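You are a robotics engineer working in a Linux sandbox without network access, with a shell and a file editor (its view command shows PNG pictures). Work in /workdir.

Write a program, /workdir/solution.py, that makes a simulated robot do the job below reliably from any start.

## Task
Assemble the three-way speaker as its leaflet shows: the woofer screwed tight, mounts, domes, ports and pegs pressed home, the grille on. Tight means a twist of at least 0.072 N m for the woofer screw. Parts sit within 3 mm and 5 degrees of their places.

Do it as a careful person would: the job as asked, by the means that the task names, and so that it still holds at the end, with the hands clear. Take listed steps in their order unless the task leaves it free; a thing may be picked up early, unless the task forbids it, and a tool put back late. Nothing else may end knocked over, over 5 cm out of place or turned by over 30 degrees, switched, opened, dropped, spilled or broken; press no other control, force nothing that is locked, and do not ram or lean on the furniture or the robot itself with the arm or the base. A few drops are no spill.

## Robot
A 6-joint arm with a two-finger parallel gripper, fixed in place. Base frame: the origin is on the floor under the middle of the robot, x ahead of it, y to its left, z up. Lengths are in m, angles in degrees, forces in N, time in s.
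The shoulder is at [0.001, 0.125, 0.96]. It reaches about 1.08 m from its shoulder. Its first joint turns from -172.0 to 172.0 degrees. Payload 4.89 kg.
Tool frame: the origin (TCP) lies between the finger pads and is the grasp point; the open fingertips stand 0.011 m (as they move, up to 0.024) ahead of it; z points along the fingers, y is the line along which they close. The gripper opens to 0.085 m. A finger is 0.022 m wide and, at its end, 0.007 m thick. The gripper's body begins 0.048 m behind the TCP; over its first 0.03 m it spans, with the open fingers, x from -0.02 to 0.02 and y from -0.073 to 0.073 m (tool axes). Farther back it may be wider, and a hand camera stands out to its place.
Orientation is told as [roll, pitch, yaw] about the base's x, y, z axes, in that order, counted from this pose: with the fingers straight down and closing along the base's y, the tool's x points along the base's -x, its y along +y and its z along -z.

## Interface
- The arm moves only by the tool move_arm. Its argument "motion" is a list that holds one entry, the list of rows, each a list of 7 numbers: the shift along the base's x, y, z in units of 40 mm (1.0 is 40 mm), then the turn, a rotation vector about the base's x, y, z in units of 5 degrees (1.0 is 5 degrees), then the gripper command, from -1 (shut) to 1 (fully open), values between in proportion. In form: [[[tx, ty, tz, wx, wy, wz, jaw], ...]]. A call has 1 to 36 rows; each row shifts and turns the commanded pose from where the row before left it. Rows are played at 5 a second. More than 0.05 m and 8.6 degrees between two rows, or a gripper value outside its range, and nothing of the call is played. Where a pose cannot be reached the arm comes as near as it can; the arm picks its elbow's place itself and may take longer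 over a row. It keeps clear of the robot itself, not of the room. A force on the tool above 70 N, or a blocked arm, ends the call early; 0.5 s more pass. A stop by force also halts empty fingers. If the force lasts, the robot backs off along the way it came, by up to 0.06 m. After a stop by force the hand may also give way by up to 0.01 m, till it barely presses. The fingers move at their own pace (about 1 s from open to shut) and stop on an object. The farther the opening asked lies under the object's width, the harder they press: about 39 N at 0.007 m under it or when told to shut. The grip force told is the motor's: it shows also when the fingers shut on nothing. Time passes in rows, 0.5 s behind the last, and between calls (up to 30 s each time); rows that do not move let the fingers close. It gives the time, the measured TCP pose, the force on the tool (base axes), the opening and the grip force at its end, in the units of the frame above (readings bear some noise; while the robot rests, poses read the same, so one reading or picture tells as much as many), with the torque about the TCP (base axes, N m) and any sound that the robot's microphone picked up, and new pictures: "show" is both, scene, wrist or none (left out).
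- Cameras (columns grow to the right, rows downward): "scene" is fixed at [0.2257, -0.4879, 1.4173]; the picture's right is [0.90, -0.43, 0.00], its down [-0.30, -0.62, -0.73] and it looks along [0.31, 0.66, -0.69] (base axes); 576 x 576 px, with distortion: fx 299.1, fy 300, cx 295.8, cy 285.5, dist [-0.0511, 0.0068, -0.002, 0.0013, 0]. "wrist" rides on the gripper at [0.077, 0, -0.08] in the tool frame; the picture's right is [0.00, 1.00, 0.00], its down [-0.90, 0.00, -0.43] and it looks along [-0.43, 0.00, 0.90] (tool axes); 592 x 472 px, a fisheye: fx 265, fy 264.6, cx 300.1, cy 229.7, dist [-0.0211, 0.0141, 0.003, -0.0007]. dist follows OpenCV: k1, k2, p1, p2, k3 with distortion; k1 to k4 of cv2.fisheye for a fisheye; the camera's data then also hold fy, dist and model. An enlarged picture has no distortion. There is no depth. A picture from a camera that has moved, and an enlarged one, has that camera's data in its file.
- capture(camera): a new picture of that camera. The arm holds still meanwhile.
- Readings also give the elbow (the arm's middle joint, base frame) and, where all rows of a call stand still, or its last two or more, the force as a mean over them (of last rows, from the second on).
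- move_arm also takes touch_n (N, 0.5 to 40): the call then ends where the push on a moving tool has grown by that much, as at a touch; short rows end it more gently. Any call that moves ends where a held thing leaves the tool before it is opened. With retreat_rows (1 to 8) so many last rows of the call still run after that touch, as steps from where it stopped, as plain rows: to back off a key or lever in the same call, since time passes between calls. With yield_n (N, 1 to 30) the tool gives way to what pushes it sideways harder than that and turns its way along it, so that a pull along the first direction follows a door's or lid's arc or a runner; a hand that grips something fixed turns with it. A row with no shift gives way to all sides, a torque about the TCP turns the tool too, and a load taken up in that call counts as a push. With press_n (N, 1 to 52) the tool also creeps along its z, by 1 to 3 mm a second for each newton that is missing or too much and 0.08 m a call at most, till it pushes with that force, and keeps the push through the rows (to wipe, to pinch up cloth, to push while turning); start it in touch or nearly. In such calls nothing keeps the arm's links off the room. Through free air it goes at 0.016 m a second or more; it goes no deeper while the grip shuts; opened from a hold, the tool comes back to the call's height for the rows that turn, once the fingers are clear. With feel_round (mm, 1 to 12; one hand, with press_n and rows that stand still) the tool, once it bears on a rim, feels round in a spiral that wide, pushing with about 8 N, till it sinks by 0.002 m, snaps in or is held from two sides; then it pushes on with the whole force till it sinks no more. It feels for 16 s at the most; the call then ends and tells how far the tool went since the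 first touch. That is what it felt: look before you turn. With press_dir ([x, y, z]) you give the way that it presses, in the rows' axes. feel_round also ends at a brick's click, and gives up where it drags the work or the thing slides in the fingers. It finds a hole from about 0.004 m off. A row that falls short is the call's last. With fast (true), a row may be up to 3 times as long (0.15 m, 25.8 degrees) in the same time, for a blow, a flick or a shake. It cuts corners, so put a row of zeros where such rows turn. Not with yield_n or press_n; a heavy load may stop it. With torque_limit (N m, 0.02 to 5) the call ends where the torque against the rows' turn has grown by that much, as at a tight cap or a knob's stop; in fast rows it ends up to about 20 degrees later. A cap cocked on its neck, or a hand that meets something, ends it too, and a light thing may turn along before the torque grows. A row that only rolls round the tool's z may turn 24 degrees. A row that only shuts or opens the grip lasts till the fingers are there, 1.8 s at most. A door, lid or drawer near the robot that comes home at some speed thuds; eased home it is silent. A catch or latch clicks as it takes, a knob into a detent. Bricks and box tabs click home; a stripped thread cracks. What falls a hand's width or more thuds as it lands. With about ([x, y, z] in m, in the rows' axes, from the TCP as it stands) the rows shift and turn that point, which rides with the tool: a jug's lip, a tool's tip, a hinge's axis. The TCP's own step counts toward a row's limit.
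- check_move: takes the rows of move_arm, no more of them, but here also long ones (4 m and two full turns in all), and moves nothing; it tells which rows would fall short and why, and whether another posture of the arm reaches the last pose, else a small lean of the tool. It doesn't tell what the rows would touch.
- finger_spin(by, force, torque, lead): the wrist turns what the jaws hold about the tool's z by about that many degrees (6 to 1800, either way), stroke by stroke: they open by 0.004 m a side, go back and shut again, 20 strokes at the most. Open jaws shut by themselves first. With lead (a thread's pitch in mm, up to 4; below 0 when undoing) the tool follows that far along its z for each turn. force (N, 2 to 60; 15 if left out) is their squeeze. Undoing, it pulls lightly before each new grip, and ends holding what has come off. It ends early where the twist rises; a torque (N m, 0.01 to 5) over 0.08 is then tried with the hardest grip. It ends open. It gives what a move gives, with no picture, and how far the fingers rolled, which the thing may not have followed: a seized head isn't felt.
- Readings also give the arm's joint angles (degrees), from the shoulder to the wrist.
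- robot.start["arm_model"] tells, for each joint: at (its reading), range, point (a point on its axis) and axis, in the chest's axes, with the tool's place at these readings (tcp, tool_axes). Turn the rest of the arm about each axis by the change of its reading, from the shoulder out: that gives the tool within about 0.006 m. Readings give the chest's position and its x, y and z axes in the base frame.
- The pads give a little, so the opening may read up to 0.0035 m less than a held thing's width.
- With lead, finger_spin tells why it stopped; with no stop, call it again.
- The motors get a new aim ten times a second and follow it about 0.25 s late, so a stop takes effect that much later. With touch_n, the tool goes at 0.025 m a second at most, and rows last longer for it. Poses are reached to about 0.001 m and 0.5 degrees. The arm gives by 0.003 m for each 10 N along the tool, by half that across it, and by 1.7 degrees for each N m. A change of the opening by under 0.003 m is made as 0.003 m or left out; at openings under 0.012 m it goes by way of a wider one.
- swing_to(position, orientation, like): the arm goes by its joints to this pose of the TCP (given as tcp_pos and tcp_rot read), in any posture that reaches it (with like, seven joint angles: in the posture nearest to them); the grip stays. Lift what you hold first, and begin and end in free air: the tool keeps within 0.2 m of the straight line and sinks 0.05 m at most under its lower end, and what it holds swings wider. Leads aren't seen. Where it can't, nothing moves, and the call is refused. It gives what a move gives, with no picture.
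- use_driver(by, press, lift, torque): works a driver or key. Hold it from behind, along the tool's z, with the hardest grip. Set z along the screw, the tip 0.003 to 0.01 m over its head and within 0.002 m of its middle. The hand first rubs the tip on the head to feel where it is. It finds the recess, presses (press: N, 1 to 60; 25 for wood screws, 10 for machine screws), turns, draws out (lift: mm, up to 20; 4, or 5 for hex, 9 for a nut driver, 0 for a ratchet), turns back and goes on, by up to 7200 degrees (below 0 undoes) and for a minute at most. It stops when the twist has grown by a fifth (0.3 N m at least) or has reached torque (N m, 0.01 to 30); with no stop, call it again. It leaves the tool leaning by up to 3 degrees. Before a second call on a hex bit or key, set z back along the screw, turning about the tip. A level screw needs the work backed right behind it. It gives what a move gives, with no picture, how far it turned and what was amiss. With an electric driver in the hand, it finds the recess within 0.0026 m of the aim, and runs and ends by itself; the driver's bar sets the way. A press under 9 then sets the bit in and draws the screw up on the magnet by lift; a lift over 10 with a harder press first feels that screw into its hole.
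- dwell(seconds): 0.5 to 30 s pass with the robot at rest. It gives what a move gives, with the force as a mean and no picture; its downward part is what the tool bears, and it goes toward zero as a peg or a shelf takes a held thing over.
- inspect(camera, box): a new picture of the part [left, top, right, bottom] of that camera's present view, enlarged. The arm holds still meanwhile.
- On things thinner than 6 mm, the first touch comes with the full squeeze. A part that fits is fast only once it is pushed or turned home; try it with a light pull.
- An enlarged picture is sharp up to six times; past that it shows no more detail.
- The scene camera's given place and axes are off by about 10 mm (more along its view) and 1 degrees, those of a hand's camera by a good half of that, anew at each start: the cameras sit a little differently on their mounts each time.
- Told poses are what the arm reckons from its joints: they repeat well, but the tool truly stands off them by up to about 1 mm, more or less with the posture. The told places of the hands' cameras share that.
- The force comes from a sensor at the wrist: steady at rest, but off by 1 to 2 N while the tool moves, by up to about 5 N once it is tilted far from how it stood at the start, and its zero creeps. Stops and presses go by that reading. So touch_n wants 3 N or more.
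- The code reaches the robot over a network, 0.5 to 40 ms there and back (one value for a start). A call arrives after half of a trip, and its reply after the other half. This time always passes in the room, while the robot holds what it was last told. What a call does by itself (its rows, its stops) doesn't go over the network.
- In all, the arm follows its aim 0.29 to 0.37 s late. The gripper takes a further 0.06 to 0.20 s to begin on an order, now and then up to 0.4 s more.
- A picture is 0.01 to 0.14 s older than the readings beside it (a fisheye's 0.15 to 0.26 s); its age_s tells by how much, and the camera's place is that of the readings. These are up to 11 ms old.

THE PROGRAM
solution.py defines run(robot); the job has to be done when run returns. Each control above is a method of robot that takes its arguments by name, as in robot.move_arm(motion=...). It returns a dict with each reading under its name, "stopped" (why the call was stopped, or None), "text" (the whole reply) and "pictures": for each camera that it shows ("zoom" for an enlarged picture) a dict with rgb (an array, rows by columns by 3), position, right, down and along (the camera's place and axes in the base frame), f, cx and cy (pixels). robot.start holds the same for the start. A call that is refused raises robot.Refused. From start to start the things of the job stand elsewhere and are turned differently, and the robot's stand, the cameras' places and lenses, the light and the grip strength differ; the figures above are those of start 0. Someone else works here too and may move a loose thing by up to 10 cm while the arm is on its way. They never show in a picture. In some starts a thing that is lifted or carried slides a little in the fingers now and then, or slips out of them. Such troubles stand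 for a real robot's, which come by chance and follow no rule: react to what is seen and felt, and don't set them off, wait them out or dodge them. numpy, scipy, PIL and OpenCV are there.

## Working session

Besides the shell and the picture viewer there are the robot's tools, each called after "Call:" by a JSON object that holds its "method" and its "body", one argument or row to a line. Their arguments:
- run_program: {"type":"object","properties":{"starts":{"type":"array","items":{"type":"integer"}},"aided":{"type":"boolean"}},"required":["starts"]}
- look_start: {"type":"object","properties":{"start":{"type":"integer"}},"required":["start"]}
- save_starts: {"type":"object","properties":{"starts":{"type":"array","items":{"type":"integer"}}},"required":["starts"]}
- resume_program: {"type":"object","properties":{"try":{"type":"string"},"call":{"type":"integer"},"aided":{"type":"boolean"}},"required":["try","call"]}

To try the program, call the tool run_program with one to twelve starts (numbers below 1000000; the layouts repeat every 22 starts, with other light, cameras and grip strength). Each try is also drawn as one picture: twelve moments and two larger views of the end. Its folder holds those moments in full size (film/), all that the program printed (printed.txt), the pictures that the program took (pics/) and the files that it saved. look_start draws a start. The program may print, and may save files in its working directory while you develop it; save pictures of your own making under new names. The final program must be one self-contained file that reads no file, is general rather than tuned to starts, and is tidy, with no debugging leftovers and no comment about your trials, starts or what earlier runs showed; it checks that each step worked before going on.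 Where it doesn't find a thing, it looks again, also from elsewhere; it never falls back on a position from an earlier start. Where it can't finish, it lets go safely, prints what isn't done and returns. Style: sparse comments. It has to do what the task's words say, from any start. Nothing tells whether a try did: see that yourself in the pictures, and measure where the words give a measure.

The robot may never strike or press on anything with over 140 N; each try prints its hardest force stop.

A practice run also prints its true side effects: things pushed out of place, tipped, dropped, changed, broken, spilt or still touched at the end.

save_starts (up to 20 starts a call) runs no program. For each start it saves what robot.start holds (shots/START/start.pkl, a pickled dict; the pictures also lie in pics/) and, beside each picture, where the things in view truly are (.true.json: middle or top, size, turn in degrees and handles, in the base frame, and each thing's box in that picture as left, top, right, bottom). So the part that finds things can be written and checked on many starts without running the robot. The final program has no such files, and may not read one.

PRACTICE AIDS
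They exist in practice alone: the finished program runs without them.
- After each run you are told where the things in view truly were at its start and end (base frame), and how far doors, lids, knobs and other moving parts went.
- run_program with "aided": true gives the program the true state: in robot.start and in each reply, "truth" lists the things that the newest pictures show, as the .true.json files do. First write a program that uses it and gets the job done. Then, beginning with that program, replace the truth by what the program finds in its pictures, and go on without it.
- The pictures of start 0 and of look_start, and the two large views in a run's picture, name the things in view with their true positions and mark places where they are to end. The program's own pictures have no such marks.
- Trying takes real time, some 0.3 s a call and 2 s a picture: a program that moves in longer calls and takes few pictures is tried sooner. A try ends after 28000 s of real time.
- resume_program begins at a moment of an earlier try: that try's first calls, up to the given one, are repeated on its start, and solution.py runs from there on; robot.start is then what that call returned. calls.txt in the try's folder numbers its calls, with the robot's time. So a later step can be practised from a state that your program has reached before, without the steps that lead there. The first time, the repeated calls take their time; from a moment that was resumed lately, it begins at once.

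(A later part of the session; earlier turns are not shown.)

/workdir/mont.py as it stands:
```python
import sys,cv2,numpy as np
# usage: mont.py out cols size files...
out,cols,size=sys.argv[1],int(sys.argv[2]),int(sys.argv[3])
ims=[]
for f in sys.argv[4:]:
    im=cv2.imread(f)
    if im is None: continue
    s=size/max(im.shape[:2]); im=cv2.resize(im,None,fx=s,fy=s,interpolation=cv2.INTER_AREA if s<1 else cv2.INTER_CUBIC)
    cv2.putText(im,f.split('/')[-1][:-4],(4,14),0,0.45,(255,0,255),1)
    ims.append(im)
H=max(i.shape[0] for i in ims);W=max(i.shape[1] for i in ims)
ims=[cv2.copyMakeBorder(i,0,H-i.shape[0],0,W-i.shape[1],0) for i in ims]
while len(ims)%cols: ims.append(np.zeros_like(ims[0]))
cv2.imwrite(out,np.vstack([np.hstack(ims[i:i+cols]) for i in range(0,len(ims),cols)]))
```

View /workdir/v/a.png

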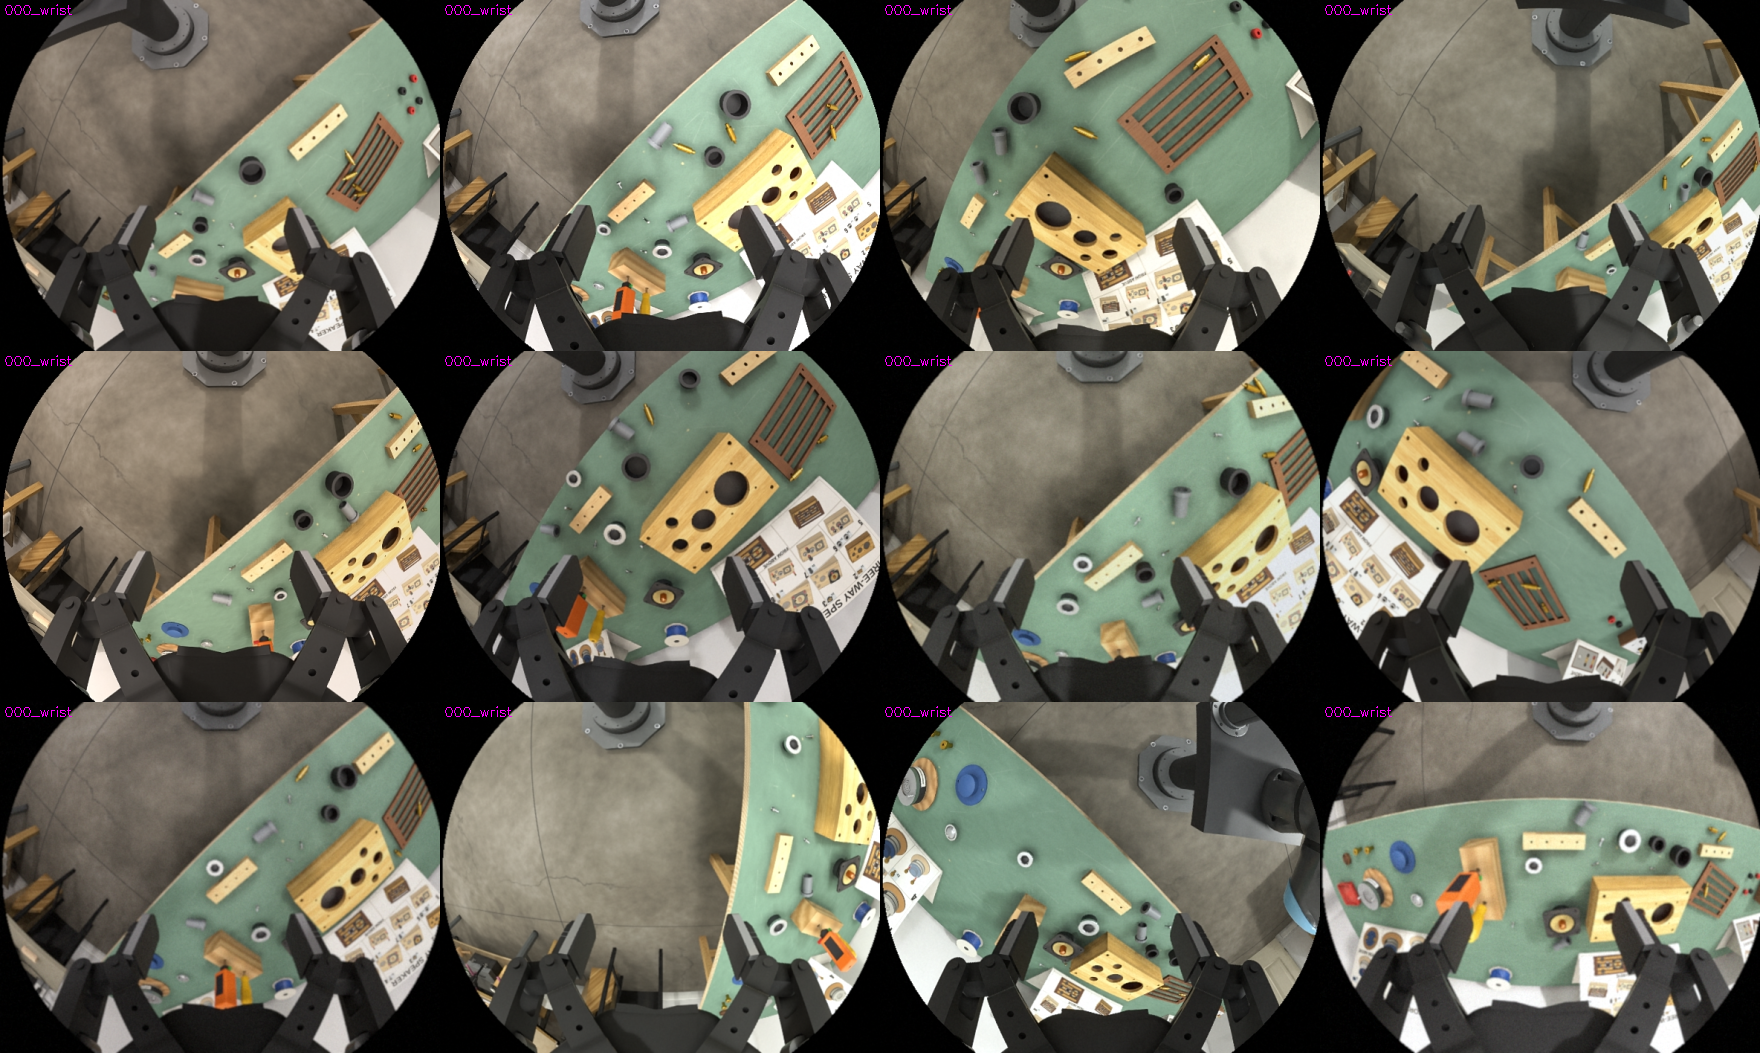

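View /workdir/v/b.png

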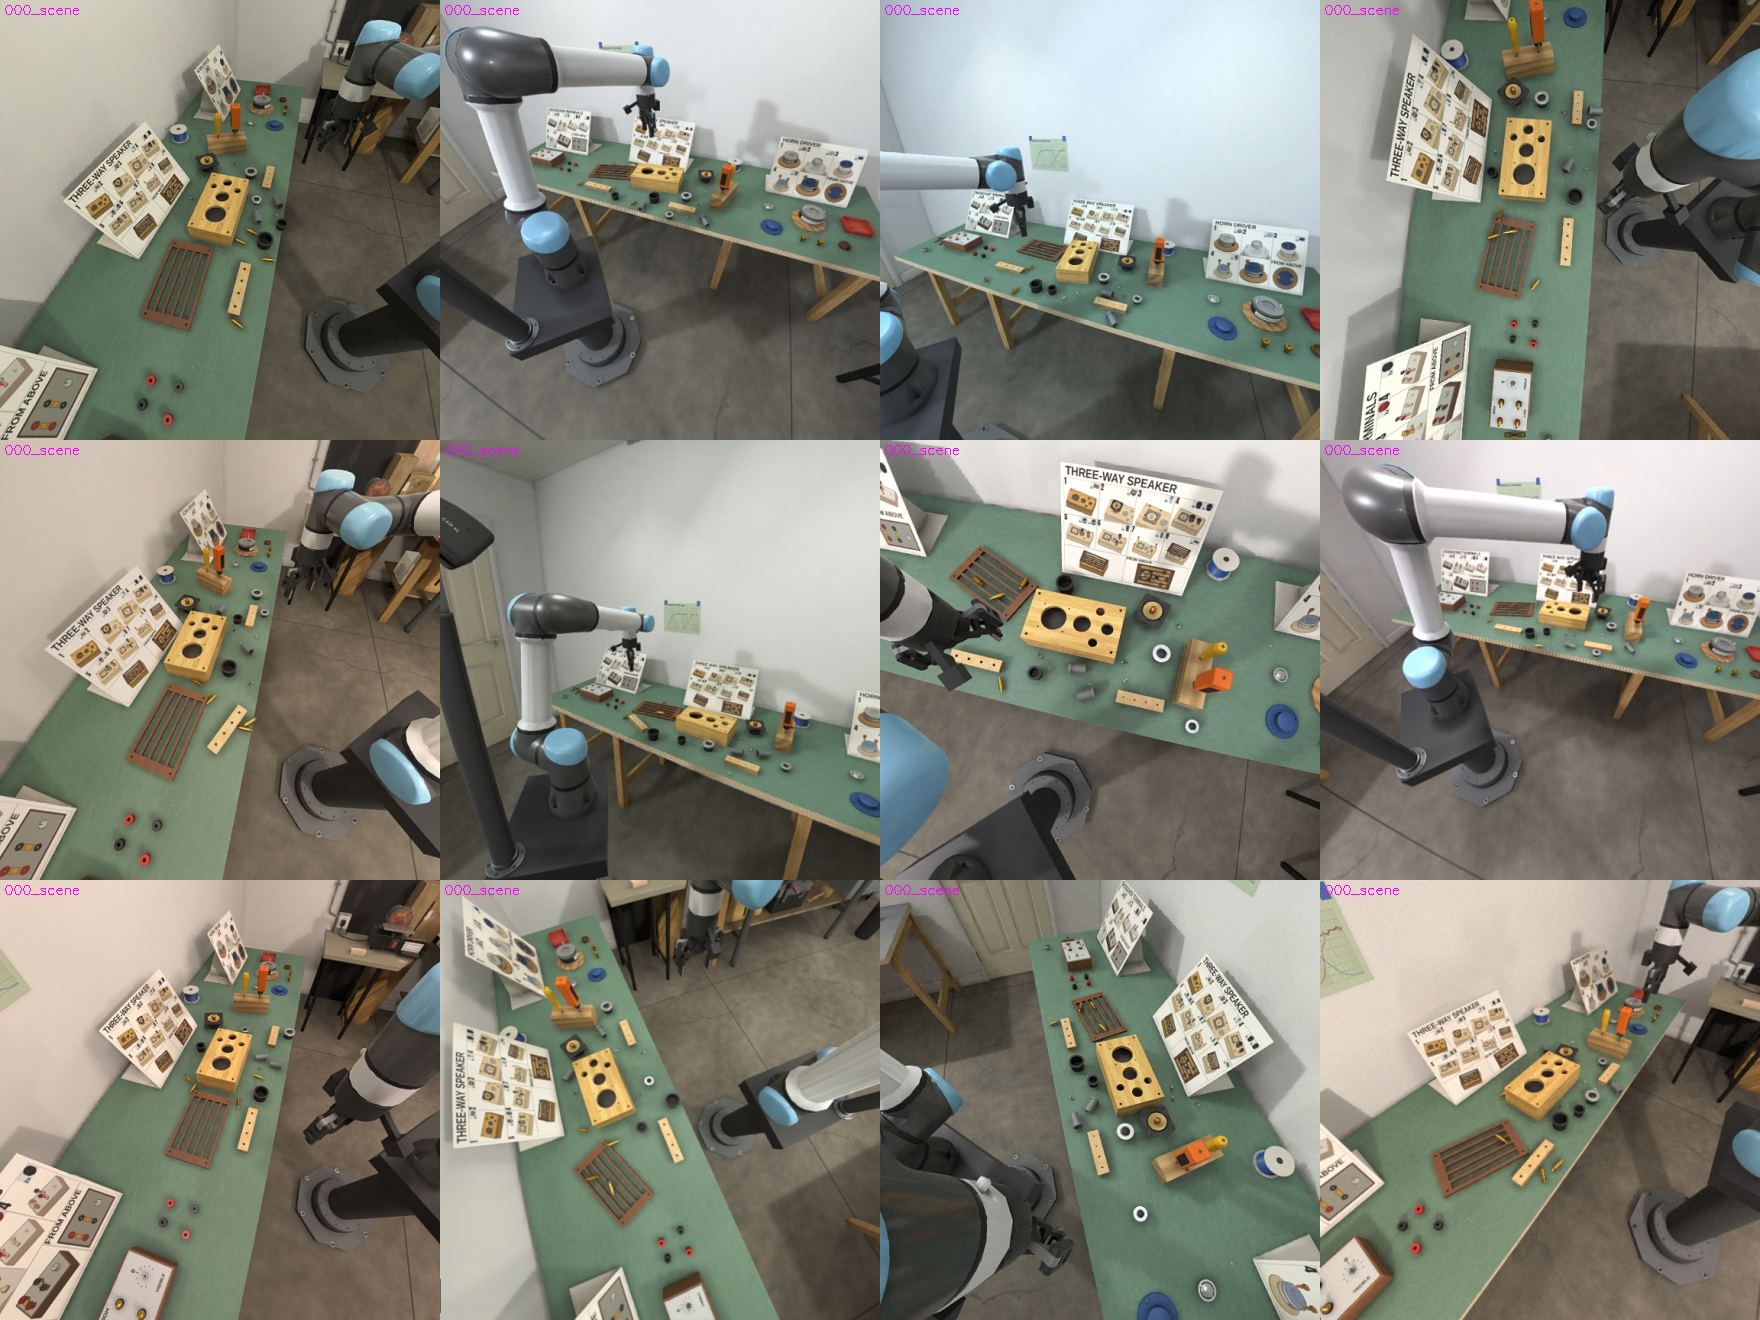

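```bash
mkdir -p /workdir/src && cd /workdir && cat > src/a_base.py <<'E'
import math

import cv2
import numpy as np
from scipy import ndimage
from scipy.optimize import least_squares
from scipy.spatial.transform import Rotation

UP = np.array([0.0, 0.0, 1.0])
FINGERS_DOWN = np.diag([-1.0, 1.0, -1.0])
MAX_OPENING = 0.085


# ---------------------------------------------------------------- geometry

def vec(*values):
    return np.array(values, float)


def unit(v):
    return v / max(np.linalg.norm(v), 1e-12)


def norm(v):
    return float(np.linalg.norm(v))


def turn(rotvec):
    return Rotation.from_rotvec(rotvec).as_matrix()


def rotvec_of(matrix):
    return Rotation.from_matrix(matrix).as_rotvec()


def heading(angle):
    return vec(math.cos(angle), math.sin(angle), 0)


def azimuth(v):
    return math.atan2(v[1], v[0])


def wrap(angle, period=2 * math.pi):
    return (angle + period / 2) % period - period / 2


def angle_between(a, b):
    return math.acos(np.clip(unit(a) @ unit(b), -1, 1))


def align(a, b):
    """The smallest rotation that takes direction a to direction b."""
    return turn(unit(np.cross(a, b)) * angle_between(a, b))


def pose(rotation=np.eye(3), position=(0, 0, 0)):
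    T = np.eye(4)
    T[:3, :3], T[:3, 3] = rotation, position
    return T


def flat_pose(x, y, z, yaw):
    return pose(turn(UP * yaw), (x, y, z))


def inverse(T):
    return pose(T[:3, :3].T, -T[:3, :3].T @ T[:3, 3])


def apply(T, points):
    return np.asarray(points, float) @ T[:3, :3].T + T[:3, 3]


def shifted(T, offset):
    return pose(T[:3, :3], T[:3, 3] + offset)


def frame_about(axis, position):
    return pose(align(UP, axis) if axis[2] > -0.999 else FINGERS_DOWN, position)


def tool_rotation(approach, camera_side):
    z = unit(approach)
    x = unit(camera_side - z * (camera_side @ z))
    return np.column_stack([x, np.cross(z, x), z])


def between(A, B, share):
    R = turn(share * rotvec_of(B[:3, :3] @ A[:3, :3].T)) @ A[:3, :3]
    return pose(R, A[:3, 3] + share * (B[:3, 3] - A[:3, 3]))


def gap(A, B):
    return norm(B[:3, 3] - A[:3, 3]), norm(rotvec_of(B[:3, :3] @ A[:3, :3].T))
E
cat > solution.py <<'E'
import sys,os,time
sys.path.insert(0,'/workdir/src')
from a_base import *
np.set_printoptions(precision=4,suppress=True,linewidth=200)
def run(robot):
    print(os.getcwd(), sys.version, os.cpu_count())
    def show(r):
        print({k:v for k,v in r.items() if k not in('pictures','text','truth')})
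    t=time.time()
    r=robot.move_arm(motion=[[[0,0,0,0,0,0,1]]]); show(r); print(r['text']); print(time.time()-t)
    for i in range(3):
        t=time.time()
        r=robot.capture(camera='wrist'); show(r); print(r['pictures']['wrist']['position'],r['pictures']['wrist']['along'],time.time()-t)
    for i in range(3):
        t=time.time()
        r=robot.dwell(seconds=0.5); show(r); print(time.time()-t)
    t=time.time()
    r=robot.move_arm(motion=[[[0.2,0.1,0,0,0,1,1]]*10],show='wrist'); show(r); print(r['pictures']['wrist']['position'],r['pictures']['wrist']['along'],time.time()-t)
    for i in range(3):
        t=time.time()
        r=robot.dwell(seconds=0.5); show(r); print(time.time()-t)
    t=time.time()
    r=robot.inspect(camera='wrist',box=[150,100,450,400]); show(r); p=r['pictures']['zoom']; print({a:(b if a!='rgb' else b.shape) for a,b in p.items()},time.time()-t)
    r=robot.inspect(camera='wrist',box=[100,20,500,330]); show(r); p=r['pictures']['zoom']; print({a:(b if a!='rgb' else b.shape) for a,b in p.items()},time.time()-t)
    r=robot.inspect(camera='wrist',box=[250,250,350,350]); show(r); p=r['pictures']['zoom']; print({a:(b if a!='rgb' else b.shape) for a,b in p.items()},time.time()-t)
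    r=robot.inspect(camera='wrist',box=[50,50,150,100]); show(r); p=r['pictures']['zoom']; print({a:(b if a!='rgb' else b.shape) for a,b in p.items()},time.time()-t)
    print(r.get('truth'))
    t=time.time()
    r=robot.move_arm(motion=[[[-0.1,-0.1,0,0,0,-0.2,1]]*36]); show(r); print(time.time()-t)
    t=time.time()
    r=robot.check_move(motion=[[[10,0,0,0,0,0,1]]]); show(r); print(r['text'],time.time()-t)
    for j in (0.5,0,-0.5,-0.7,-0.8,-0.9,-1,1):
        r=robot.move_arm(motion=[[[0,0,0,0,0,0,j]]],show='wrist'); print(j,r['time'],r['grip_width'],r['grasp_force'])
E
```

```text
(no output)
```

Call:
{"method": "run_program", "body": {
  "starts": [1],
  "aided": true
}}

```text
start 1: the program ran to its end; ended at 30 s after 25 calls; force stops 0; side effects: none; picture: runs/004_start1/film.png
truly, at the start (base frame, m): three-way cabinet middle [0.752, 0.473, 0.758], turned 137.0 degrees; square woofer middle [1.019, 0.371, 0.753], turned 147.0 degrees; slatted grille middle [0.511, 0.683, 0.725], turned -41.0 degrees; midrange mount middle [0.548, 0.387, 0.74], turned 99.0 degrees; dome midrange middle [0.946, 0.244, 0.739], turned -128.0 degrees; tweeter mount middle [0.663, 0.355, 0.735], turned -49.0 degrees; dome tweeter middle [0.875, 0.086, 0.734], turned -113.0 degrees; bass port middle [0.619, 0.242, 0.736], turned 142.0 degrees; bass port middle [0.848, 0.285, 0.736], turned 117.0 degrees; grille peg middle [0.516, 0.679, 0.737], turned -155.0 degrees; grille peg middle [0.584, 0.704, 0.737], turned -146.0 degrees; grille peg middle [0.615, 0.392, 0.727], turned -149.0 degrees; grille peg middle [0.651, 0.291, 0.727], turned 68.0 degrees; screw block middle [0.788, 0.166, 0.73], turned -45.0 degrees
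truly, at the end (base frame, m): three-way cabinet middle [0.752, 0.473, 0.758], turned 137.0 degrees; square woofer middle [1.019, 0.371, 0.753], turned 147.0 degrees; slatted grille middle [0.511, 0.683, 0.725], turned -41.0 degrees; midrange mount middle [0.548, 0.387, 0.74], turned 99.0 degrees; dome midrange middle [0.946, 0.244, 0.739], turned -128.0 degrees; tweeter mount middle [0.663, 0.355, 0.735], turned -49.0 degrees; dome tweeter middle [0.875, 0.086, 0.734], turned -113.0 degrees; bass port middle [0.619, 0.242, 0.736], turned 142.0 degrees; bass port middle [0.848, 0.285, 0.736], turned 117.0 degrees; grille peg middle [0.516, 0.679, 0.737], turned -155.0 degrees; grille peg middle [0.584, 0.704, 0.737], turned -146.0 degrees; grille peg middle [0.615, 0.392, 0.727], turned -149.0 degrees; grille peg middle [0.651, 0.291, 0.727], turned 68.0 degrees; screw block middle [0.788, 0.166, 0.73], turned -45.0 degrees
, 'yaw': -128.0, 'tilt': 0, 'foot_top_z': [0.72, 0.758]}, {'name': 'tweeter mount', 'centre': [0.663, 0.355, 0.735], 'size': [0.044, 0.044, 0.03], 'yaw': -49.0, 'tilt': 0, 'foot_top_z': [0.72, 0.75]}, {'name': 'dome tweeter', 'centre': [0.875, 0.086, 0.734], 'size': [0.04, 0.04, 0.028], 'yaw': -113.0, 'tilt': 0, 'foot_top_z': [0.72, 0.748]}, {'name': 'bass port', 'centre': [0.619, 0.242, 0.736], 'size': [0.035, 0.035, 0.053], 'yaw': 142.0, 'tilt': 84, 'foot_top_z': [0.715, 0.756]}, {'name': 'bass port', 'centre': [0.848, 0.285, 0.736], 'size': [0.035, 0.035, 0.053], 'yaw': 117.0, 'tilt': 84, 'foot_top_z': [0.715, 0.756]}, {'name': 'grille peg', 'centre': [0.516, 0.679, 0.737], 'size': [0.014, 0.014, 0.051], 'yaw': -155.0, 'tilt': 90, 'foot_top_z': [0.73, 0.744]}, {'name': 'grille peg', 'centre': [0.584, 0.704, 0.737], 'size': [0.014, 0.014, 0.051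], 'yaw': -146.0, 'tilt': 84, 'foot_top_z': [0.727, 0.746]}, {'name': 'grille peg', 'centre': [0.615, 0.392, 0.727], 'size': [0.014, 0.014, 0.051], 'yaw': -149.0, 'tilt': 90, 'foot_top_z': [0.72, 0.734]}, {'name': 'grille peg', 'centre': [0.651, 0.291, 0.727], 'size': [0.014, 0.014, 0.051], 'yaw': 68.0, 'tilt': 90, 'foot_top_z': [0.72, 0.734]}, {'name': 'screw block', 'centre': [0.788, 0.166, 0.73], 'size': [0.14, 0.036, 0.02], 'yaw': -45.0, 'tilt': 0, 'foot_top_z': [0.72, 0.74]}]
{'stopped': None, 'time': 18.7, 'tcp_pos': [0.5208, 0.1436, 1.0504], 'tcp_rot': [0.2, -0.1, 14.1], 'ft_force': [0.4, 0.6, 0.0], 'moment': [-0.09, 0.07, 0.0], 'grip_width': 0.0851, 'grasp_force': 0.2, 'joint angles': [1.1, -2.4, 0.0, 106.0, 103.7, 89.8, -13.0], 'elbow': [0.0419, 0.0071, 1.385], "joints allow a turn about the tool's z of": [180.0, -160.0], 'chest position': [-0.0, 0.0, 0.96], 'chest axes': [[1.0, 0.0, 0.0], [0.0, 1.0, 0.0], [0.0, 0.0, 1.0]]}
4.284490346908569
{'stopped': None, 'would fall short': 'row 1 (row 1: joint 3 at its end (1 is at the shoulder); short by 0.014 m and 0.0 degrees; no clear posture reaches the last pose from here; it does with the tool turned by [26.0, -15.0, 0.0] degrees about the base axes)'}
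would fall short: row 1 (row 1: joint 3 at its end (1 is at the shoulder); short by 0.014 m and 0.0 degrees; no clear posture reaches the last pose from here; it does with the tool turned by [26.0, -15.0, 0.0] degrees about the base axes) 0.5556092262268066
0.5 20.1 0.0643 0.1
0 21.4 0.0424 0.1
-0.5 22.7 0.0211 0.0
-0.7 23.9 0.0131 0.1
-0.8 25.0 0.0083 0.1
-0.9 26.5 0.0051 0.1
-1 27.6 0.0 20.8
1 29.6 0.0851 0.1
```

```bash
cd /workdir && cut -c1-520 runs/004_start1/printed.txt | sed "s/'chest position.*//; s/'elbow.*//" | head -48; P=runs/004_start1/pics; ls $P/*.png; python3 mont.py v/a.png 4 440 $P/*zoom.png $P/0{09,10,11,12,13,14,15,16}_wrist.png
```

```text
/workdir/runs/004_start1 3.13.15 (main, Aug  5 2026, 12:25:43) [GCC 15.3.0] 2
{'stopped': None, 'time': 1.6, 'tcp_pos': [0.5847, 0.2475, 1.0507], 'tcp_rot': [0.0, 0.0, 0.0], 'ft_force': [-0.3, -0.1, -0.1], 'mean force': [-0.02, -0.09, 0.0], 'moment': [0.02, -0.04, 0.01], 'grip_width': 0.0851, 'grasp_force': 0.1, 'joint angles': [11.9, 11.1, 0.0, 91.4, 102.4, 90.0, 11.9], 
time: 1.6
tcp_pos: [0.5847, 0.2475, 1.0507]
tcp_rot: [0.0, 0.0, 0.0]
ft_force: [-0.3, -0.1, -0.1]
mean force: [-0.02, -0.09, 0.0]
moment: [0.02, -0.04, 0.01]
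grip_width: 0.0851
grasp_force: 0.1
joint angles: [11.9, 11.1, 0.0, 91.4, 102.4, 90.0, 11.9]
elbow: [0.1379, 0.0239, 1.377]
joints allow a turn about the tool's z of: [160.0, -180.0]
chest position: [-0.0, 0.0, 0.96]
chest axes: [[1.0, 0.0, 0.0], [0.0, 1.0, 0.0], [0.0, 0.0, 1.0]]
1.2180297374725342
{'stopped': None, 'taken': ''}
[0.5073 0.2475 1.1301] [ 0.4313 -0.0001 -0.9022] 1.078641414642334
{'stopped': None, 'taken': ''}
[0.5073 0.2475 1.1301] [ 0.4313 -0.0001 -0.9022] 0.9083695411682129
{'stopped': None, 'taken': ''}
[0.5073 0.2475 1.1301] [ 0.4313 -0.0001 -0.9022] 0.9155764579772949
{'stopped': None, 'time': 2.8, 'tcp_pos': [0.5847, 0.2475, 1.0507], 'tcp_rot': [0.0, 0.0, 0.0], 'ft_force': [-0.1, -0.4, 0.0], 'mean force': [-0.05, -0.12, 0.0], 'moment': [0.07, -0.01, 0.01], 'grip_width': 0.0851, 'grasp_force': 0.1, 'joint angles': [11.9, 11.1, 0.0, 91.4, 102.4, 90.0, 11.9], 
0.4746401309967041
{'stopped': None, 'time': 3.8, 'tcp_pos': [0.5847, 0.2475, 1.0507], 'tcp_rot': [0.0, 0.0, 0.0], 'ft_force': [0.0, -0.1, 0.0], 'mean force': [-0.04, -0.11, 0.01], 'moment': [0.03, -0.01, 0.01], 'grip_width': 0.0851, 'grasp_force': 0.0, 'joint angles': [11.9, 11.1, 0.0, 91.4, 102.4, 90.0, 11.9], 
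0.5188882350921631
{'stopped': None, 'time': 4.8, 'tcp_pos': [0.5847, 0.2475, 1.0507], 'tcp_rot': [0.0, 0.0, 0.0], 'ft_force': [0.0, 0.1, 0.0], 'mean force': [-0.04, -0.08, 0.01], 'moment': [-0.01, -0.01, 0.01], 'grip_width': 0.0851, 'grasp_force': 0.0, 'joint angles': [11.9, 11.1, 0.0, 91.4, 102.4, 90.0, 11.9], 
0.6534149646759033
{'stopped': None, 'time': 7.5, 'tcp_pos': [0.665, 0.2876, 1.0501], 'tcp_rot': [-0.1, 0.4, 49.8], 'ft_force': [-0.1, 0.7, -0.3], 'moment': [-0.11, -0.01, 0.01], 'grip_width': 0.0851, 'grasp_force': 0.1, 'joint angles': [14.0, 23.5, 0.0, 74.8, 98.1, 90.3, -35.8], 
[0.6148 0.2291 1.1304] [ 0.2757  0.3236 -0.9051] 2.3829033374786377
{'stopped': None, 'time': 8.6, 'tcp_pos': [0.6649, 0.2875, 1.0502], 'tcp_rot': [-0.1, 0.3, 49.8], 'ft_force': [-0.2, 0.6, -0.4], 'mean force': [0.03, 0.61, -0.19], 'moment': [-0.1, -0.02, 0.01], 'grip_width': 0.0851, 'grasp_force': 0.0, 'joint angles': [14.0, 23.5, 0.0, 74.9, 98.1, 90.3, -35.8], 
0.896120548248291
{'stopped': None, 'time': 9.6, 'tcp_pos': [0.6649, 0.2875, 1.0502], 'tcp_rot': [-0.1, 0.3, 49.8], 'ft_force': [0.0, 0.6, -0.4], 'mean force': [-0.02, 0.62, -0.21], 'moment': [-0.09, -0.01, 0.01], 'grip_width': 0.0851, 'grasp_force': 0.1, 'joint angles': [14.0, 23.5, 0.0, 74.9, 98.1, 90.3, -35.8], 
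0.6621296405792236
{'stopped': None, 'time': 10.6, 'tcp_pos': [0.6649, 0.2875, 1.0502], 'tcp_rot': [-0.1, 0.3, 49.8], 'ft_force': [-0.1, 0.5, -0.4], 'mean force': [-0.03, 0.6, -0.21], 'moment': [-0.08, -0.01, 0.0], 'grip_width': 0.0851, 'grasp_force': 0.1, 'joint angles': [14.0, 23.5, 0.0, 74.9, 98.1, 90.3, -35.8], 
0.6450088024139404
{'stopped': None, '1.45 times; it has an f, cx and cy of its own': ''}
{'position': array([0.6147, 0.229 , 1.1305]), 'right': array([-0.7634,  0.646 , -0.0022]), 'down': array([0.5838, 0.6914, 0.4258]), 'along': array([ 0.2766,  0.3238, -0.9048]), 'f': 383.4, 'cx': 296.1, 'cy': 245.4, 'age_s': 0.179, 'rgb': (592, 592, 3)} 1.1680421829223633
{'stopped': None, '0.83 times; it has an f, cx and cy of its own': ''}
{'position': array([0.6147, 0.229 , 1.1305]), 'right': array([-0.7634,  0.646 , -0.0022]), 'down': array([0.5838, 0.6913, 0.4258]), 'along': array([ 0.2766,  0.3238, -0.9048]), 'f': 220.8, 'cx': 296.0, 'cy': 394.9, 'age_s': 0.186, 'rgb': (592, 592, 3)} 2.0214428901672363
{'stopped': None, '5.31 times; it has an f, cx and cy of its own': ''}
{'position': array([0.6147, 0.229 , 1.1305]), 'right': array([-0.7634,  0.646 , -0.0022]), 'down': array([0.5838, 0.6913, 0.4259]), 'along': array([ 0.2766,  0.3238, -0.9048]), 'f': 1406.1, 'cx': 296.5, 'cy': -108.0, 'age_s': 0.192, 'rgb': (592, 592, 3)} 2.835249185562134
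{'stopped': None, '1.46 times; it has an f, cx and cy of its own': ''}
{'position': array([0.6147, 0.229 , 1.1305]), 'right': array([-0.7634,  0.646 , -0.0022]), 'down': array([0.5838, 0.6913, 0.4259]), 'along': array([ 0.2766,  0.3238, -0.9048]), 'f': 387.0, 'cx': 829.8, 'cy': 829.8, 'age_s': 0.166, 'rgb': (592, 592, 3)} 3.5781867504119873
[{'name': 'three-way cabinet', 'centre': [0.752, 0.473, 0.758], 'size': [0.28, 0.16, 0.076], 'yaw': 137.0, 'tilt': 0, 'foot_top_z': [0.72, 0.796]}, {'name': 'square woofer', 'centre': [1.019, 0.371, 0.753], 'size': [0.093, 0.093, 0.066], 'yaw': 147.0, 'tilt': 0, 'foot_top_z': [0.72, 0.786]}, {'name': 'slatted grille', 'centre': [0.511, 0.683, 0.725], 'size': [0.28, 0.16, 0.01], 'yaw': -41.0, 'tilt': 0, 'foot_top_z': [0.72, 0.73]}, {'name': 'woofer screw', 'centre': [0.935, 0.03, 0.723], 'size': [0.009, 0.009, 0.02]
{'stopped': None, 'time': 18.7, 'tcp_pos': [0.5208, 0.1436, 1.0504], 'tcp_rot': [0.2, -0.1, 14.1], 'ft_force': [0.4, 0.6, 0.0], 'moment': [-0.09, 0.07, 0.0], 'grip_width': 0.0851, 'grasp_force': 0.2, 'joint angles': [1.1, -2.4, 0.0, 106.0, 103.7, 89.8, -13.0], 
4.284490346908569
{'stopped': None, 'would fall short': 'row 1 (row 1: joint 3 at its end (1 is at the shoulder); short by 0.014 m and 0.0 degrees; no clear posture reaches the last pose from here; it does with the tool turned by [26.0, -15.0, 0.0] degrees about the base axes)'}
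runs/004_start1/pics/000_scene.png
runs/004_start1/pics/000_wrist.png
runs/004_start1/pics/002_wrist.png
runs/004_start1/pics/003_wrist.png
runs/004_start1/pics/004_wrist.png
runs/004_start1/pics/008_wrist.png
runs/004_start1/pics/013_zoom.png
runs/004_start1/pics/014_zoom.png
runs/004_start1/pics/015_zoom.png
runs/004_start1/pics/016_zoom.png
runs/004_start1/pics/020_wrist.png
runs/004_start1/pics/021_wrist.png
runs/004_start1/pics/022_wrist.png
runs/004_start1/pics/023_wrist.png
runs/004_start1/pics/025_wrist.png
runs/004_start1/pics/026_wrist.png
runs/004_start1/pics/027_wrist.png
runs/004_start1/pics/028_wrist.png[ WARN:0@0.047] global loadsave.cpp:275 findDecoder imread_('runs/004_start1/pics/009_wrist.png'): can't open/read file: check file path/integrity
[ WARN:0@0.047] global loadsave.cpp:275 findDecoder imread_('runs/004_start1/pics/010_wrist.png'): can't open/read file: check file path/integrity
[ WARN:0@0.047] global loadsave.cpp:275 findDecoder imread_('runs/004_start1/pics/011_wrist.png'): can't open/read file: check file path/integrity
[ WARN:0@0.047] global loadsave.cpp:275 findDecoder imread_('runs/004_start1/pics/012_wrist.png'): can't open/read file: check file path/integrity
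[ WARN:0@0.047] global loadsave.cpp:275 findDecoder imread_('runs/004_start1/pics/013_wrist.png'): can't open/read file: check file path/integrity
[ WARN:0@0.047] global loadsave.cpp:275 findDecoder imread_('runs/004_start1/pics/014_wrist.png'): can't open/read file: check file path/integrity
[ WARN:0@0.047] global loadsave.cpp:275 findDecoder imread_('runs/004_start1/pics/015_wrist.png'): can't open/read file: check file path/integrity
[ WARN:0@0.047] global loadsave.cpp:275 findDecoder imread_('runs/004_start1/pics/016_wrist.png'): can't open/read file: check file path/integrity
```

View /workdir/v/a.png

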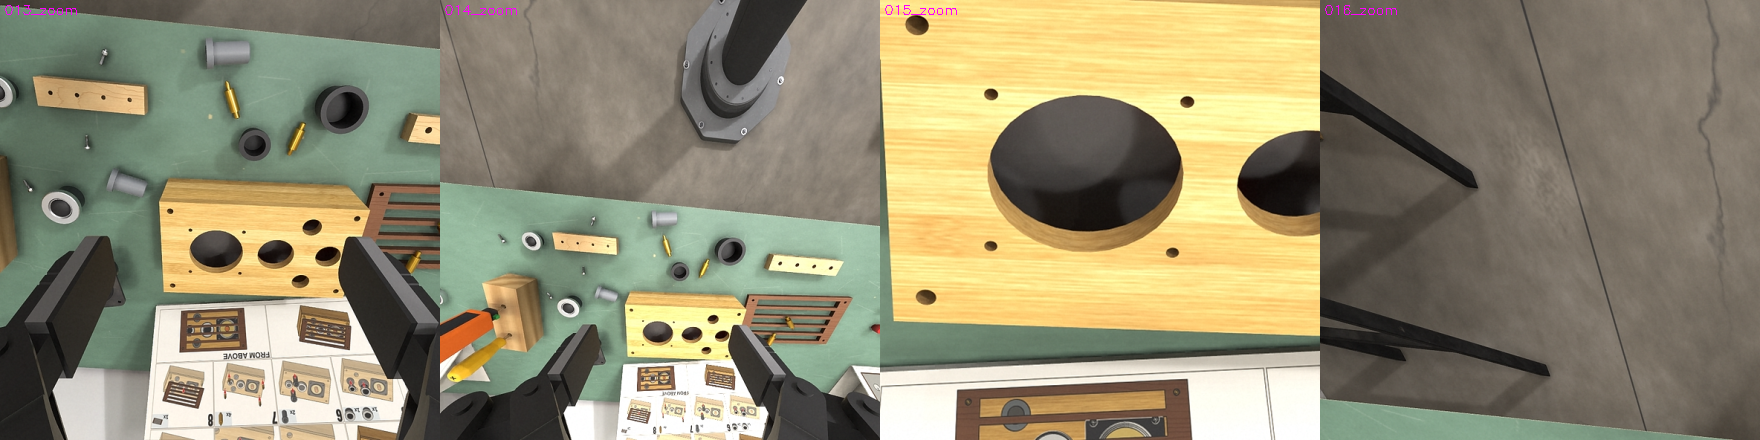

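```bash
cd /workdir && cat > src/b_arm.py <<'E'


# ---------------------------------------------------------------- the arm

class Kinematics:
    LIMITS = np.radians([[-168, 168], [-93, 110], [6, 160], [-63, 270], [15, 165], [-172, 172]])

    def __init__(self, start):
        model = start["arm_model"]
        points, axes = np.array(model["point"]), np.array(model["axis"])
        across = unit(axes[1])
        self.base = points[0] + np.array(start["chest position"])
        self.upper = norm(np.cross(points[3] - points[1], across))
        self.fore = norm(np.cross(points[4] - points[3], across))
        self.offset = (points[5] - points[0]) @ across
        self.link = abs((points[6] - points[5]) @ axes[5])
        self.hand = abs((np.array(model["tcp"]) - points[5]) @ axes[6])

    def solve(self, T):
        """Joint angles and (elbow, wrist 1, wrist 2, wrist 3) points, or None if out of reach."""
        z = T[:3, 2]
        wrist3 = T[:3, 3] - self.hand * z
        rel = wrist3 - self.base
        radius = math.hypot(rel[0], rel[1])
        if radius < 2 * self.offset:
            return None
        q1 = azimuth(rel) - math.asin(self.offset / radius)
        out, across = heading(q1), heading(q1 + math.pi / 2)
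        link = unit(np.cross(z, across))
        wrist2 = wrist3 - self.link * link
        a, h = (wrist2 - self.base) @ out, wrist2[2] - self.base[2]
        bend = (a * a + h * h - self.upper ** 2 - self.fore ** 2) / (2 * self.upper * self.fore)
        if abs(bend) > 1:
            return None
        q3 = math.acos(bend)
        q2 = math.atan2(a, h) - math.atan2(self.fore * math.sin(q3), self.upper + self.fore * bend)
        q4 = q2 + q3 + math.atan2(link[2], link @ out)
        q5 = math.acos(np.clip(z @ across, -1, 1))
        q6 = math.atan2(np.cross(T[:3, 0], link) @ z, -link @ T[:3, 0])
        joints = vec(q1, q2, q3, q4, q5, q6)
        if np.any(joints < self.LIMITS[:, 0]) or np.any(joints > self.LIMITS[:, 1]):
            return None
        elbow = self.base + self.upper * (out * math.sin(q2) + UP * math.cos(q2))
        return joints, np.array([elbow, wrist2 - self.offset * across, wrist2, wrist3])

    def forward(self, joints):
        q1, q2, q3, q4, q5, q6 = joints
        out, across = heading(q1), heading(q1 + math.pi / 2)

        def ray(angle):
            return out * math.sin(angle) + UP * math.cos(angle)

        link = ray(q2 + q3 - q4 + math.pi / 2)
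        z = np.cross(across, link) * math.sin(q5) + across * math.cos(q5)
        position = (self.base + self.upper * ray(q2) + self.fore * ray(q2 + q3) + self.offset * across
                    + self.link * link + self.hand * z)
        return pose(tool_rotation(z, turn(z * q6) @ -link), position)
E
cat > src/x_min.py <<'E'
from a_base import *
exec(open('/workdir/src/b_arm.py').read())
import pickle,time
np.set_printoptions(precision=4,suppress=True,linewidth=200)
MOUNT=pose(np.array([[0,1,0],[-0.9026,0,-0.4305],[-0.4305,0,0.9026]]).T,(0.077,0,-0.0795))
class Arm:
    def __init__(s,robot):
        s.robot=robot; s.kin=Kinematics(robot.start); s.read(robot.start); s.aim=s.T.copy(); s.jaw=1.0; s.recs=[]
    def read(s,r):
        if 'tcp_pos' in r:
            s.T=pose(Rotation.from_euler('xyz',r['tcp_rot'],degrees=True).as_matrix()@FINGERS_DOWN,r['tcp_pos']); s.last=r
        return r
    def rows(s,poses):
        out=[];A=s.aim
        for B in poses:
            out.append([*((B[:3,3]-A[:3,3])/0.04),*(np.degrees(rotvec_of(B[:3,:3]@A[:3,:3].T))/5),s.jaw]);A=B
        return [[float(x) for x in r] for r in out]
    def line(s,B,step=0.045,rest=1,**kw):
        d,a=gap(s.aim,B); n=max(1,int(math.ceil(max(d/step,a/math.radians(8)))))
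        return s.play([between(s.aim,B,(i+1)/n) for i in range(n)]+[B]*rest,**kw)
    def play(s,poses,**kw):
        for i in range(0,len(poses),36):
            r=s.read(s.robot.move_arm(motion=[s.rows(poses[i:i+36])],**kw)); s.aim=poses[i:i+36][-1]
            if r['stopped']:
                print('stopped:',r['stopped']); s.aim=s.T.copy(); break
        return r
    def joint(s,B,rest=2):
        qa,qb=s.kin.solve(s.aim)[0],s.kin.solve(B)[0]
        n=1
        while True:
            P=[s.kin.forward(qa+(qb-qa)*(i+1)/n) for i in range(n)]
            g=np.array([gap(a,b) for a,b in zip([s.aim]+P,P)])
            if g[:,0].max()<0.048 and g[:,1].max()<math.radians(8.4): break
            n+=1
        return s.play(P+[B]*rest)
    def go(s,B,z=1.03,rest=2):
        A=s.aim
        def up(T):
            for zz in np.arange(max(z,T[2,3]),T[2,3]-1e-6,-0.01):
                U=shifted(T,UP*(zz-T[2,3]))
                if s.kin.solve(U): return U
            return T
        if gap(A,up(A))[0]>1e-4: s.line(up(A),rest=0)
        s.joint(up(B),rest=rest if gap(B,up(B))[0]<1e-4 else 0)
        if gap(B,up(B))[0]>1e-4: s.line(B,rest=rest)
    def grip(s,w,**kw):
        s.jaw=max(-1,min(1,w/0.085*2-1)); return s.play([s.aim],**kw)
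    def keep(s,r,tag):
        p=dict(list(r['pictures'].values())[0]); p.update(tag=tag,T=s.T.copy(),aim=s.aim.copy(),truth=r.get('truth'),width=s.last['grip_width'],joints=s.last['joint angles'])
        s.recs.append(p); return p
    def wide(s,tag=''):
        return s.keep(s.robot.capture(camera='wrist'),tag)
    def zoom(s,point,radius,tag=''):
        C=s.T@MOUNT; w=s.robot.start['pictures']['wrist']
        c=apply(inverse(C),point); rr=radius/c[2]; x,y=c[0]/c[2],c[1]/c[2]
        pts=np.array([[x-rr,y],[x+rr,y],[x,y-rr],[x,y+rr]])
        uv=cv2.fisheye.distortPoints(pts[None],np.array([[w['f'],0,w['cx']],[0,w['fy'],w['cy']],[0,0,1]]),np.array(w['dist']))[0]
        box=[max(0,uv[:,0].min()),max(0,uv[:,1].min()),min(591,uv[:,0].max()),min(471,uv[:,1].max())]
        return s.keep(s.robot.inspect(camera='wrist',box=[int(round(b)) for b in box]),tag)
    def scene(s,point,radius,tag=''):
        w=s.robot.start['pictures']['scene']; c=np.array([w['right'],w['down'],w['along']])@(np.array(point)-w['position'])
        uv=cv2.projectPoints(c[None],np.zeros(3),np.zeros(3),np.array([[w['f'],0,w['cx']],[0,w['fy'],w['cy']],[0,0,1]]),np.array(w['dist']))[0].ravel()
        rr=max(20,radius/c[2]*w['f'])
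        return s.keep(s.robot.inspect(camera='scene',box=[int(np.clip(v,0,575)) for v in(uv[0]-rr,uv[1]-rr,uv[0]+rr,uv[1]+rr)]),tag)
    def save(s):
        pickle.dump(s.recs,open('recs.pkl','wb'))
def view_pose(point,dist,az,tilt,roll=0):
    "camera looks at point from dist; az = horizontal direction of the look; tilt from straight down"
    along=heading(az)*math.sin(tilt)-UP*math.cos(tilt); right=heading(az+math.pi/2)
    C=pose(np.column_stack([right,np.cross(along,right),along])@turn(UP*roll),np.array(point)-dist*along)
    M=MOUNT.copy(); M[:3,:3]=Rotation.from_matrix(M[:3,:3]).as_matrix()
    return C@inverse(M)
E
cat > solution.py <<'E'
import sys
sys.path.insert(0,'/workdir/src')
from x_min import *
def run(robot):
    a=Arm(robot)
    print(np.degrees(a.kin.solve(a.T)[0]),robot.start['joint angles'],gap(a.kin.forward(a.kin.solve(a.T)[0]),a.T))
    rng=np.random.default_rng(0)
    cab=vec(0.752,0.473,0.796)
    n=0
    while n<22:
        T=view_pose(cab+rng.normal(size=3)*[.02,.02,0],rng.uniform(.26,.34),rng.uniform(-1.6,3.0),rng.uniform(0,.6),rng.normal()*.2)
        if not a.kin.solve(T) or T[2,3]<0.95 or a.kin.solve(T)[1][:,2].min()<1.08: continue
        if (T[:2,3]-cab[:2])@vec(.707,.707)>0.02: continue
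        n+=1
        a.go(T,z=0.97); a.zoom(cab,0.16,'cab')
        print(np.degrees(a.kin.solve(a.T)[0]).round(1),a.last['joint angles'],(a.T[:3,3]-a.aim[:3,3])*1000,np.degrees(rotvec_of(a.T[:3,:3]@a.aim[:3,:3].T)))
    a.save()
E
```

```text
(no output)
```

Call:
{"method": "run_program", "body": {
  "starts": [1]
}}

```text
start 1: the program ran to its end; ended at 85 s after 57 calls; force stops 0; side effects: none; picture: runs/005_start1/film.png
truly, at the start (base frame, m): three-way cabinet middle [0.752, 0.473, 0.758], turned 137.0 degrees; square woofer middle [1.019, 0.371, 0.753], turned 147.0 degrees; slatted grille middle [0.511, 0.683, 0.725], turned -41.0 degrees; midrange mount middle [0.548, 0.387, 0.74], turned 99.0 degrees; dome midrange middle [0.946, 0.244, 0.739], turned -128.0 degrees; tweeter mount middle [0.663, 0.355, 0.735], turned -49.0 degrees; dome tweeter middle [0.875, 0.086, 0.734], turned -113.0 degrees; bass port middle [0.619, 0.242, 0.736], turned 142.0 degrees; bass port middle [0.848, 0.285, 0.736], turned 117.0 degrees; grille peg middle [0.516, 0.679, 0.737], turned -155.0 degrees; grille peg middle [0.584, 0.704, 0.737], turned -146.0 degrees; grille peg middle [0.615, 0.392, 0.727], turned -149.0 degrees; grille peg middle [0.651, 0.291, 0.727], turned 68.0 degrees; screw block middle [0.788, 0.166, 0.73], turned -45.0 degrees
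truly, at the end (base frame, m): three-way cabinet middle [0.752, 0.473, 0.758], turned 137.0 degrees; square woofer middle [1.019, 0.371, 0.753], turned 147.0 degrees; slatted grille middle [0.511, 0.683, 0.725], turned -41.0 degrees; woofer screw middle [0.85, 0.202, 0.723], turned -73.0 degrees; woofer screw middle [0.745, 0.143, 0.723], turned -42.0 degrees; midrange mount middle [0.548, 0.387, 0.74], turned 99.0 degrees; dome midrange middle [0.946, 0.244, 0.739], turned -128.0 degrees; tweeter mount middle [0.663, 0.355, 0.735], turned -49.0 degrees; dome tweeter middle [0.875, 0.086, 0.734], turned -113.0 degrees; bass port middle [0.619, 0.242, 0.736], turned 142.0 degrees; bass port middle [0.848, 0.285, 0.736], turned 117.0 degrees; grille peg middle [0.516, 0.679, 0.737], turned -155.0 degrees; grille peg middle [0.584, 0.704, 0.737], turned -146.0 degrees; grille peg middle [0.615, 0.392, 0.727], turned -149.0 degrees; grille peg middle [0.651, 0.291, 0.727], turned 68.0 degrees; leaflet middle [0.895, 0.7, 0.853], turned -36.0 degrees
3 35.1] [22.0, 43.2, 0.0, 47.2, 88.3, 81.4, 35.1] [0.326  0.0726 0.4402] [0.1153 0.0276 0.0813]
[25.8 46.  45.2 97.  83.  77. ] [25.8, 46.0, 0.0, 45.1, 96.9, 83.0, 77.1] [-0.0248 -0.2268  0.0625] [ 0.0769  0.2327 -0.0455]
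[  25.1   40.5   65.1  120.9   90.8 -155.8] [25.1, 40.6, 0.0, 65.0, 120.8, 90.8, -155.8] [-0.1499  0.0262  0.    ] [ 0.113  -0.148   0.1133]
[ 26.3  44.9  44.9  83.7  94.7 -19.6] [26.3, 44.9, 0.0, 44.9, 83.8, 94.7, -19.6] [-0.2071  0.2586 -0.0538] [ 0.0128 -0.1784 -0.0139]
[28.6 56.  23.9 76.1 89.8 82.2] [28.5, 56.0, 0.0, 23.8, 76.1, 89.8, 82.2] [ 0.0604  0.0164 -0.1109] [-0.0177  0.0469 -0.1178]
[  18.2   50.3   43.7   93.5   83.6 -103.3] [18.2, 50.2, 0.0, 43.7, 93.5, 83.6, -103.3] [0.2869 0.3438 1.0524] [0.0575 0.031  0.1194]
[ 26.3  52.2  40.3  89.6  93.7 -70.9] [26.3, 52.2, 0.0, 40.4, 89.6, 93.7, -70.9] [-0.1157  0.2878  0.327 ] [-0.0654 -0.0072  0.1526]
[  34.1   48.3   46.9   99.9  112.8 -103.8] [34.1, 48.3, 0.0, 46.8, 99.9, 112.9, -103.8] [-0.1654  0.5371  0.5956] [ 0.007   0.0164 -0.108 ]
[ 23.2  36.2  65.5 106.6  92.7 -42. ] [23.2, 36.2, 0.0, 65.5, 106.6, 92.7, -42.1] [-0.2905  0.2841  0.7721] [0.1847 0.1919 0.0665]
[  36.9   43.5   57.6  108.6  112.7 -109. ] [36.9, 43.5, 0.0, 57.5, 108.6, 112.7, -109.0] [0.2948 0.4036 0.3366] [ 0.1476  0.0438 -0.1972]
[24.7 47.2 46.9 95.  87.1 96.5] [24.7, 47.3, 0.0, 46.8, 94.9, 87.1, 96.5] [-0.2483 -0.4435  0.2895] [-0.0213 -0.1483  0.007 ]
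[22.4 52.9 29.9 78.7 77.5 85.2] [22.4, 52.9, 0.0, 29.8, 78.6, 77.5, 85.1] [-0.2403 -0.2731  0.6842] [ 0.061   0.0009 -0.1615]
[ 31.6  39.9  61.6 103.7  93.4  51.6] [31.6, 40.0, 0.0, 61.5, 103.6, 93.4, 51.6] [-0.0134 -0.4808  0.5112] [-0.0507  0.2011  0.0301]
[ 28.2  42.2  58.8 107.1  93.6  80.9] [28.2, 42.2, 0.0, 58.8, 107.0, 93.6, 80.8] [-0.4259 -0.3444  0.922 ] [-0.0765 -0.2004 -0.0756]
[  30.4   51.2   37.4   94.3  106.2 -108.3] [30.4, 51.2, 0.0, 37.4, 94.2, 106.1, -108.2] [-0.2351 -1.1414  0.6977] [-0.0766 -0.0494  0.0239]
[  23.3   46.9   48.3  100.8   93.9 -130.2] [23.3, 46.9, 0.0, 48.2, 100.7, 93.9, -130.1] [-0.2388 -0.4441  0.6481] [-0.1573 -0.2818  0.0066]
[ 23.5  40.5  62.1 103.2  92.1 -21.8] [23.5, 40.5, 0.0, 62.0, 103.1, 92.1, -21.8] [-0.5643 -0.5231  0.9301] [-0.0189  0.2361  0.2741]
[ 26.   40.6  63.3 107.6  94.9   5.4] [26.0, 40.6, 0.0, 63.3, 107.7, 94.9, 5.4] [-0.0053 -0.4531  1.0092] [ 0.0084  0.0132 -0.0142]
[ 17.8  38.9  70.9 125.   71.8 127.3] [17.8, 38.9, 0.0, 70.9, 125.0, 71.9, 127.4] [-0.3163 -0.0987  0.5423] [-0.0619 -0.1566  0.0168]
```

```bash
cd /workdir && cat > t2.py <<'E'
import sys;sys.path.insert(0,'src')
from x_min import *
recs=pickle.load(open('runs/005_start1/recs.pkl','rb'))
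A=[];B=[]
for p in recs:
    C=pose(np.column_stack([p['right'],p['down'],p['along']]),p['position'])
    for L,T in((A,p['T']),(B,p['aim'])):
        M=inverse(T)@C; L.append([*M[:3,3]*1000,*np.degrees(rotvec_of(MOUNT[:3,:3].T@M[:3,:3]))])
for L in(A,B): print(np.mean(L,0),np.std(L,0))
E
python3 t2.py; P=runs/005_start1/pics; python3 mont.py v/a.png 3 592 $(ls $P/*zoom.png | head -6)
```

```text
[ 77.0655  -0.0287 -79.4407  -0.0082  -0.0034   0.0123] [0.4834 0.4966 0.1726 0.0397 0.0441 0.0319]
[ 77.0415  -0.1245 -79.9292   0.0238   0.0098   0.0067] [0.5708 0.7145 0.4481 0.1257 0.1119 0.1137]
```

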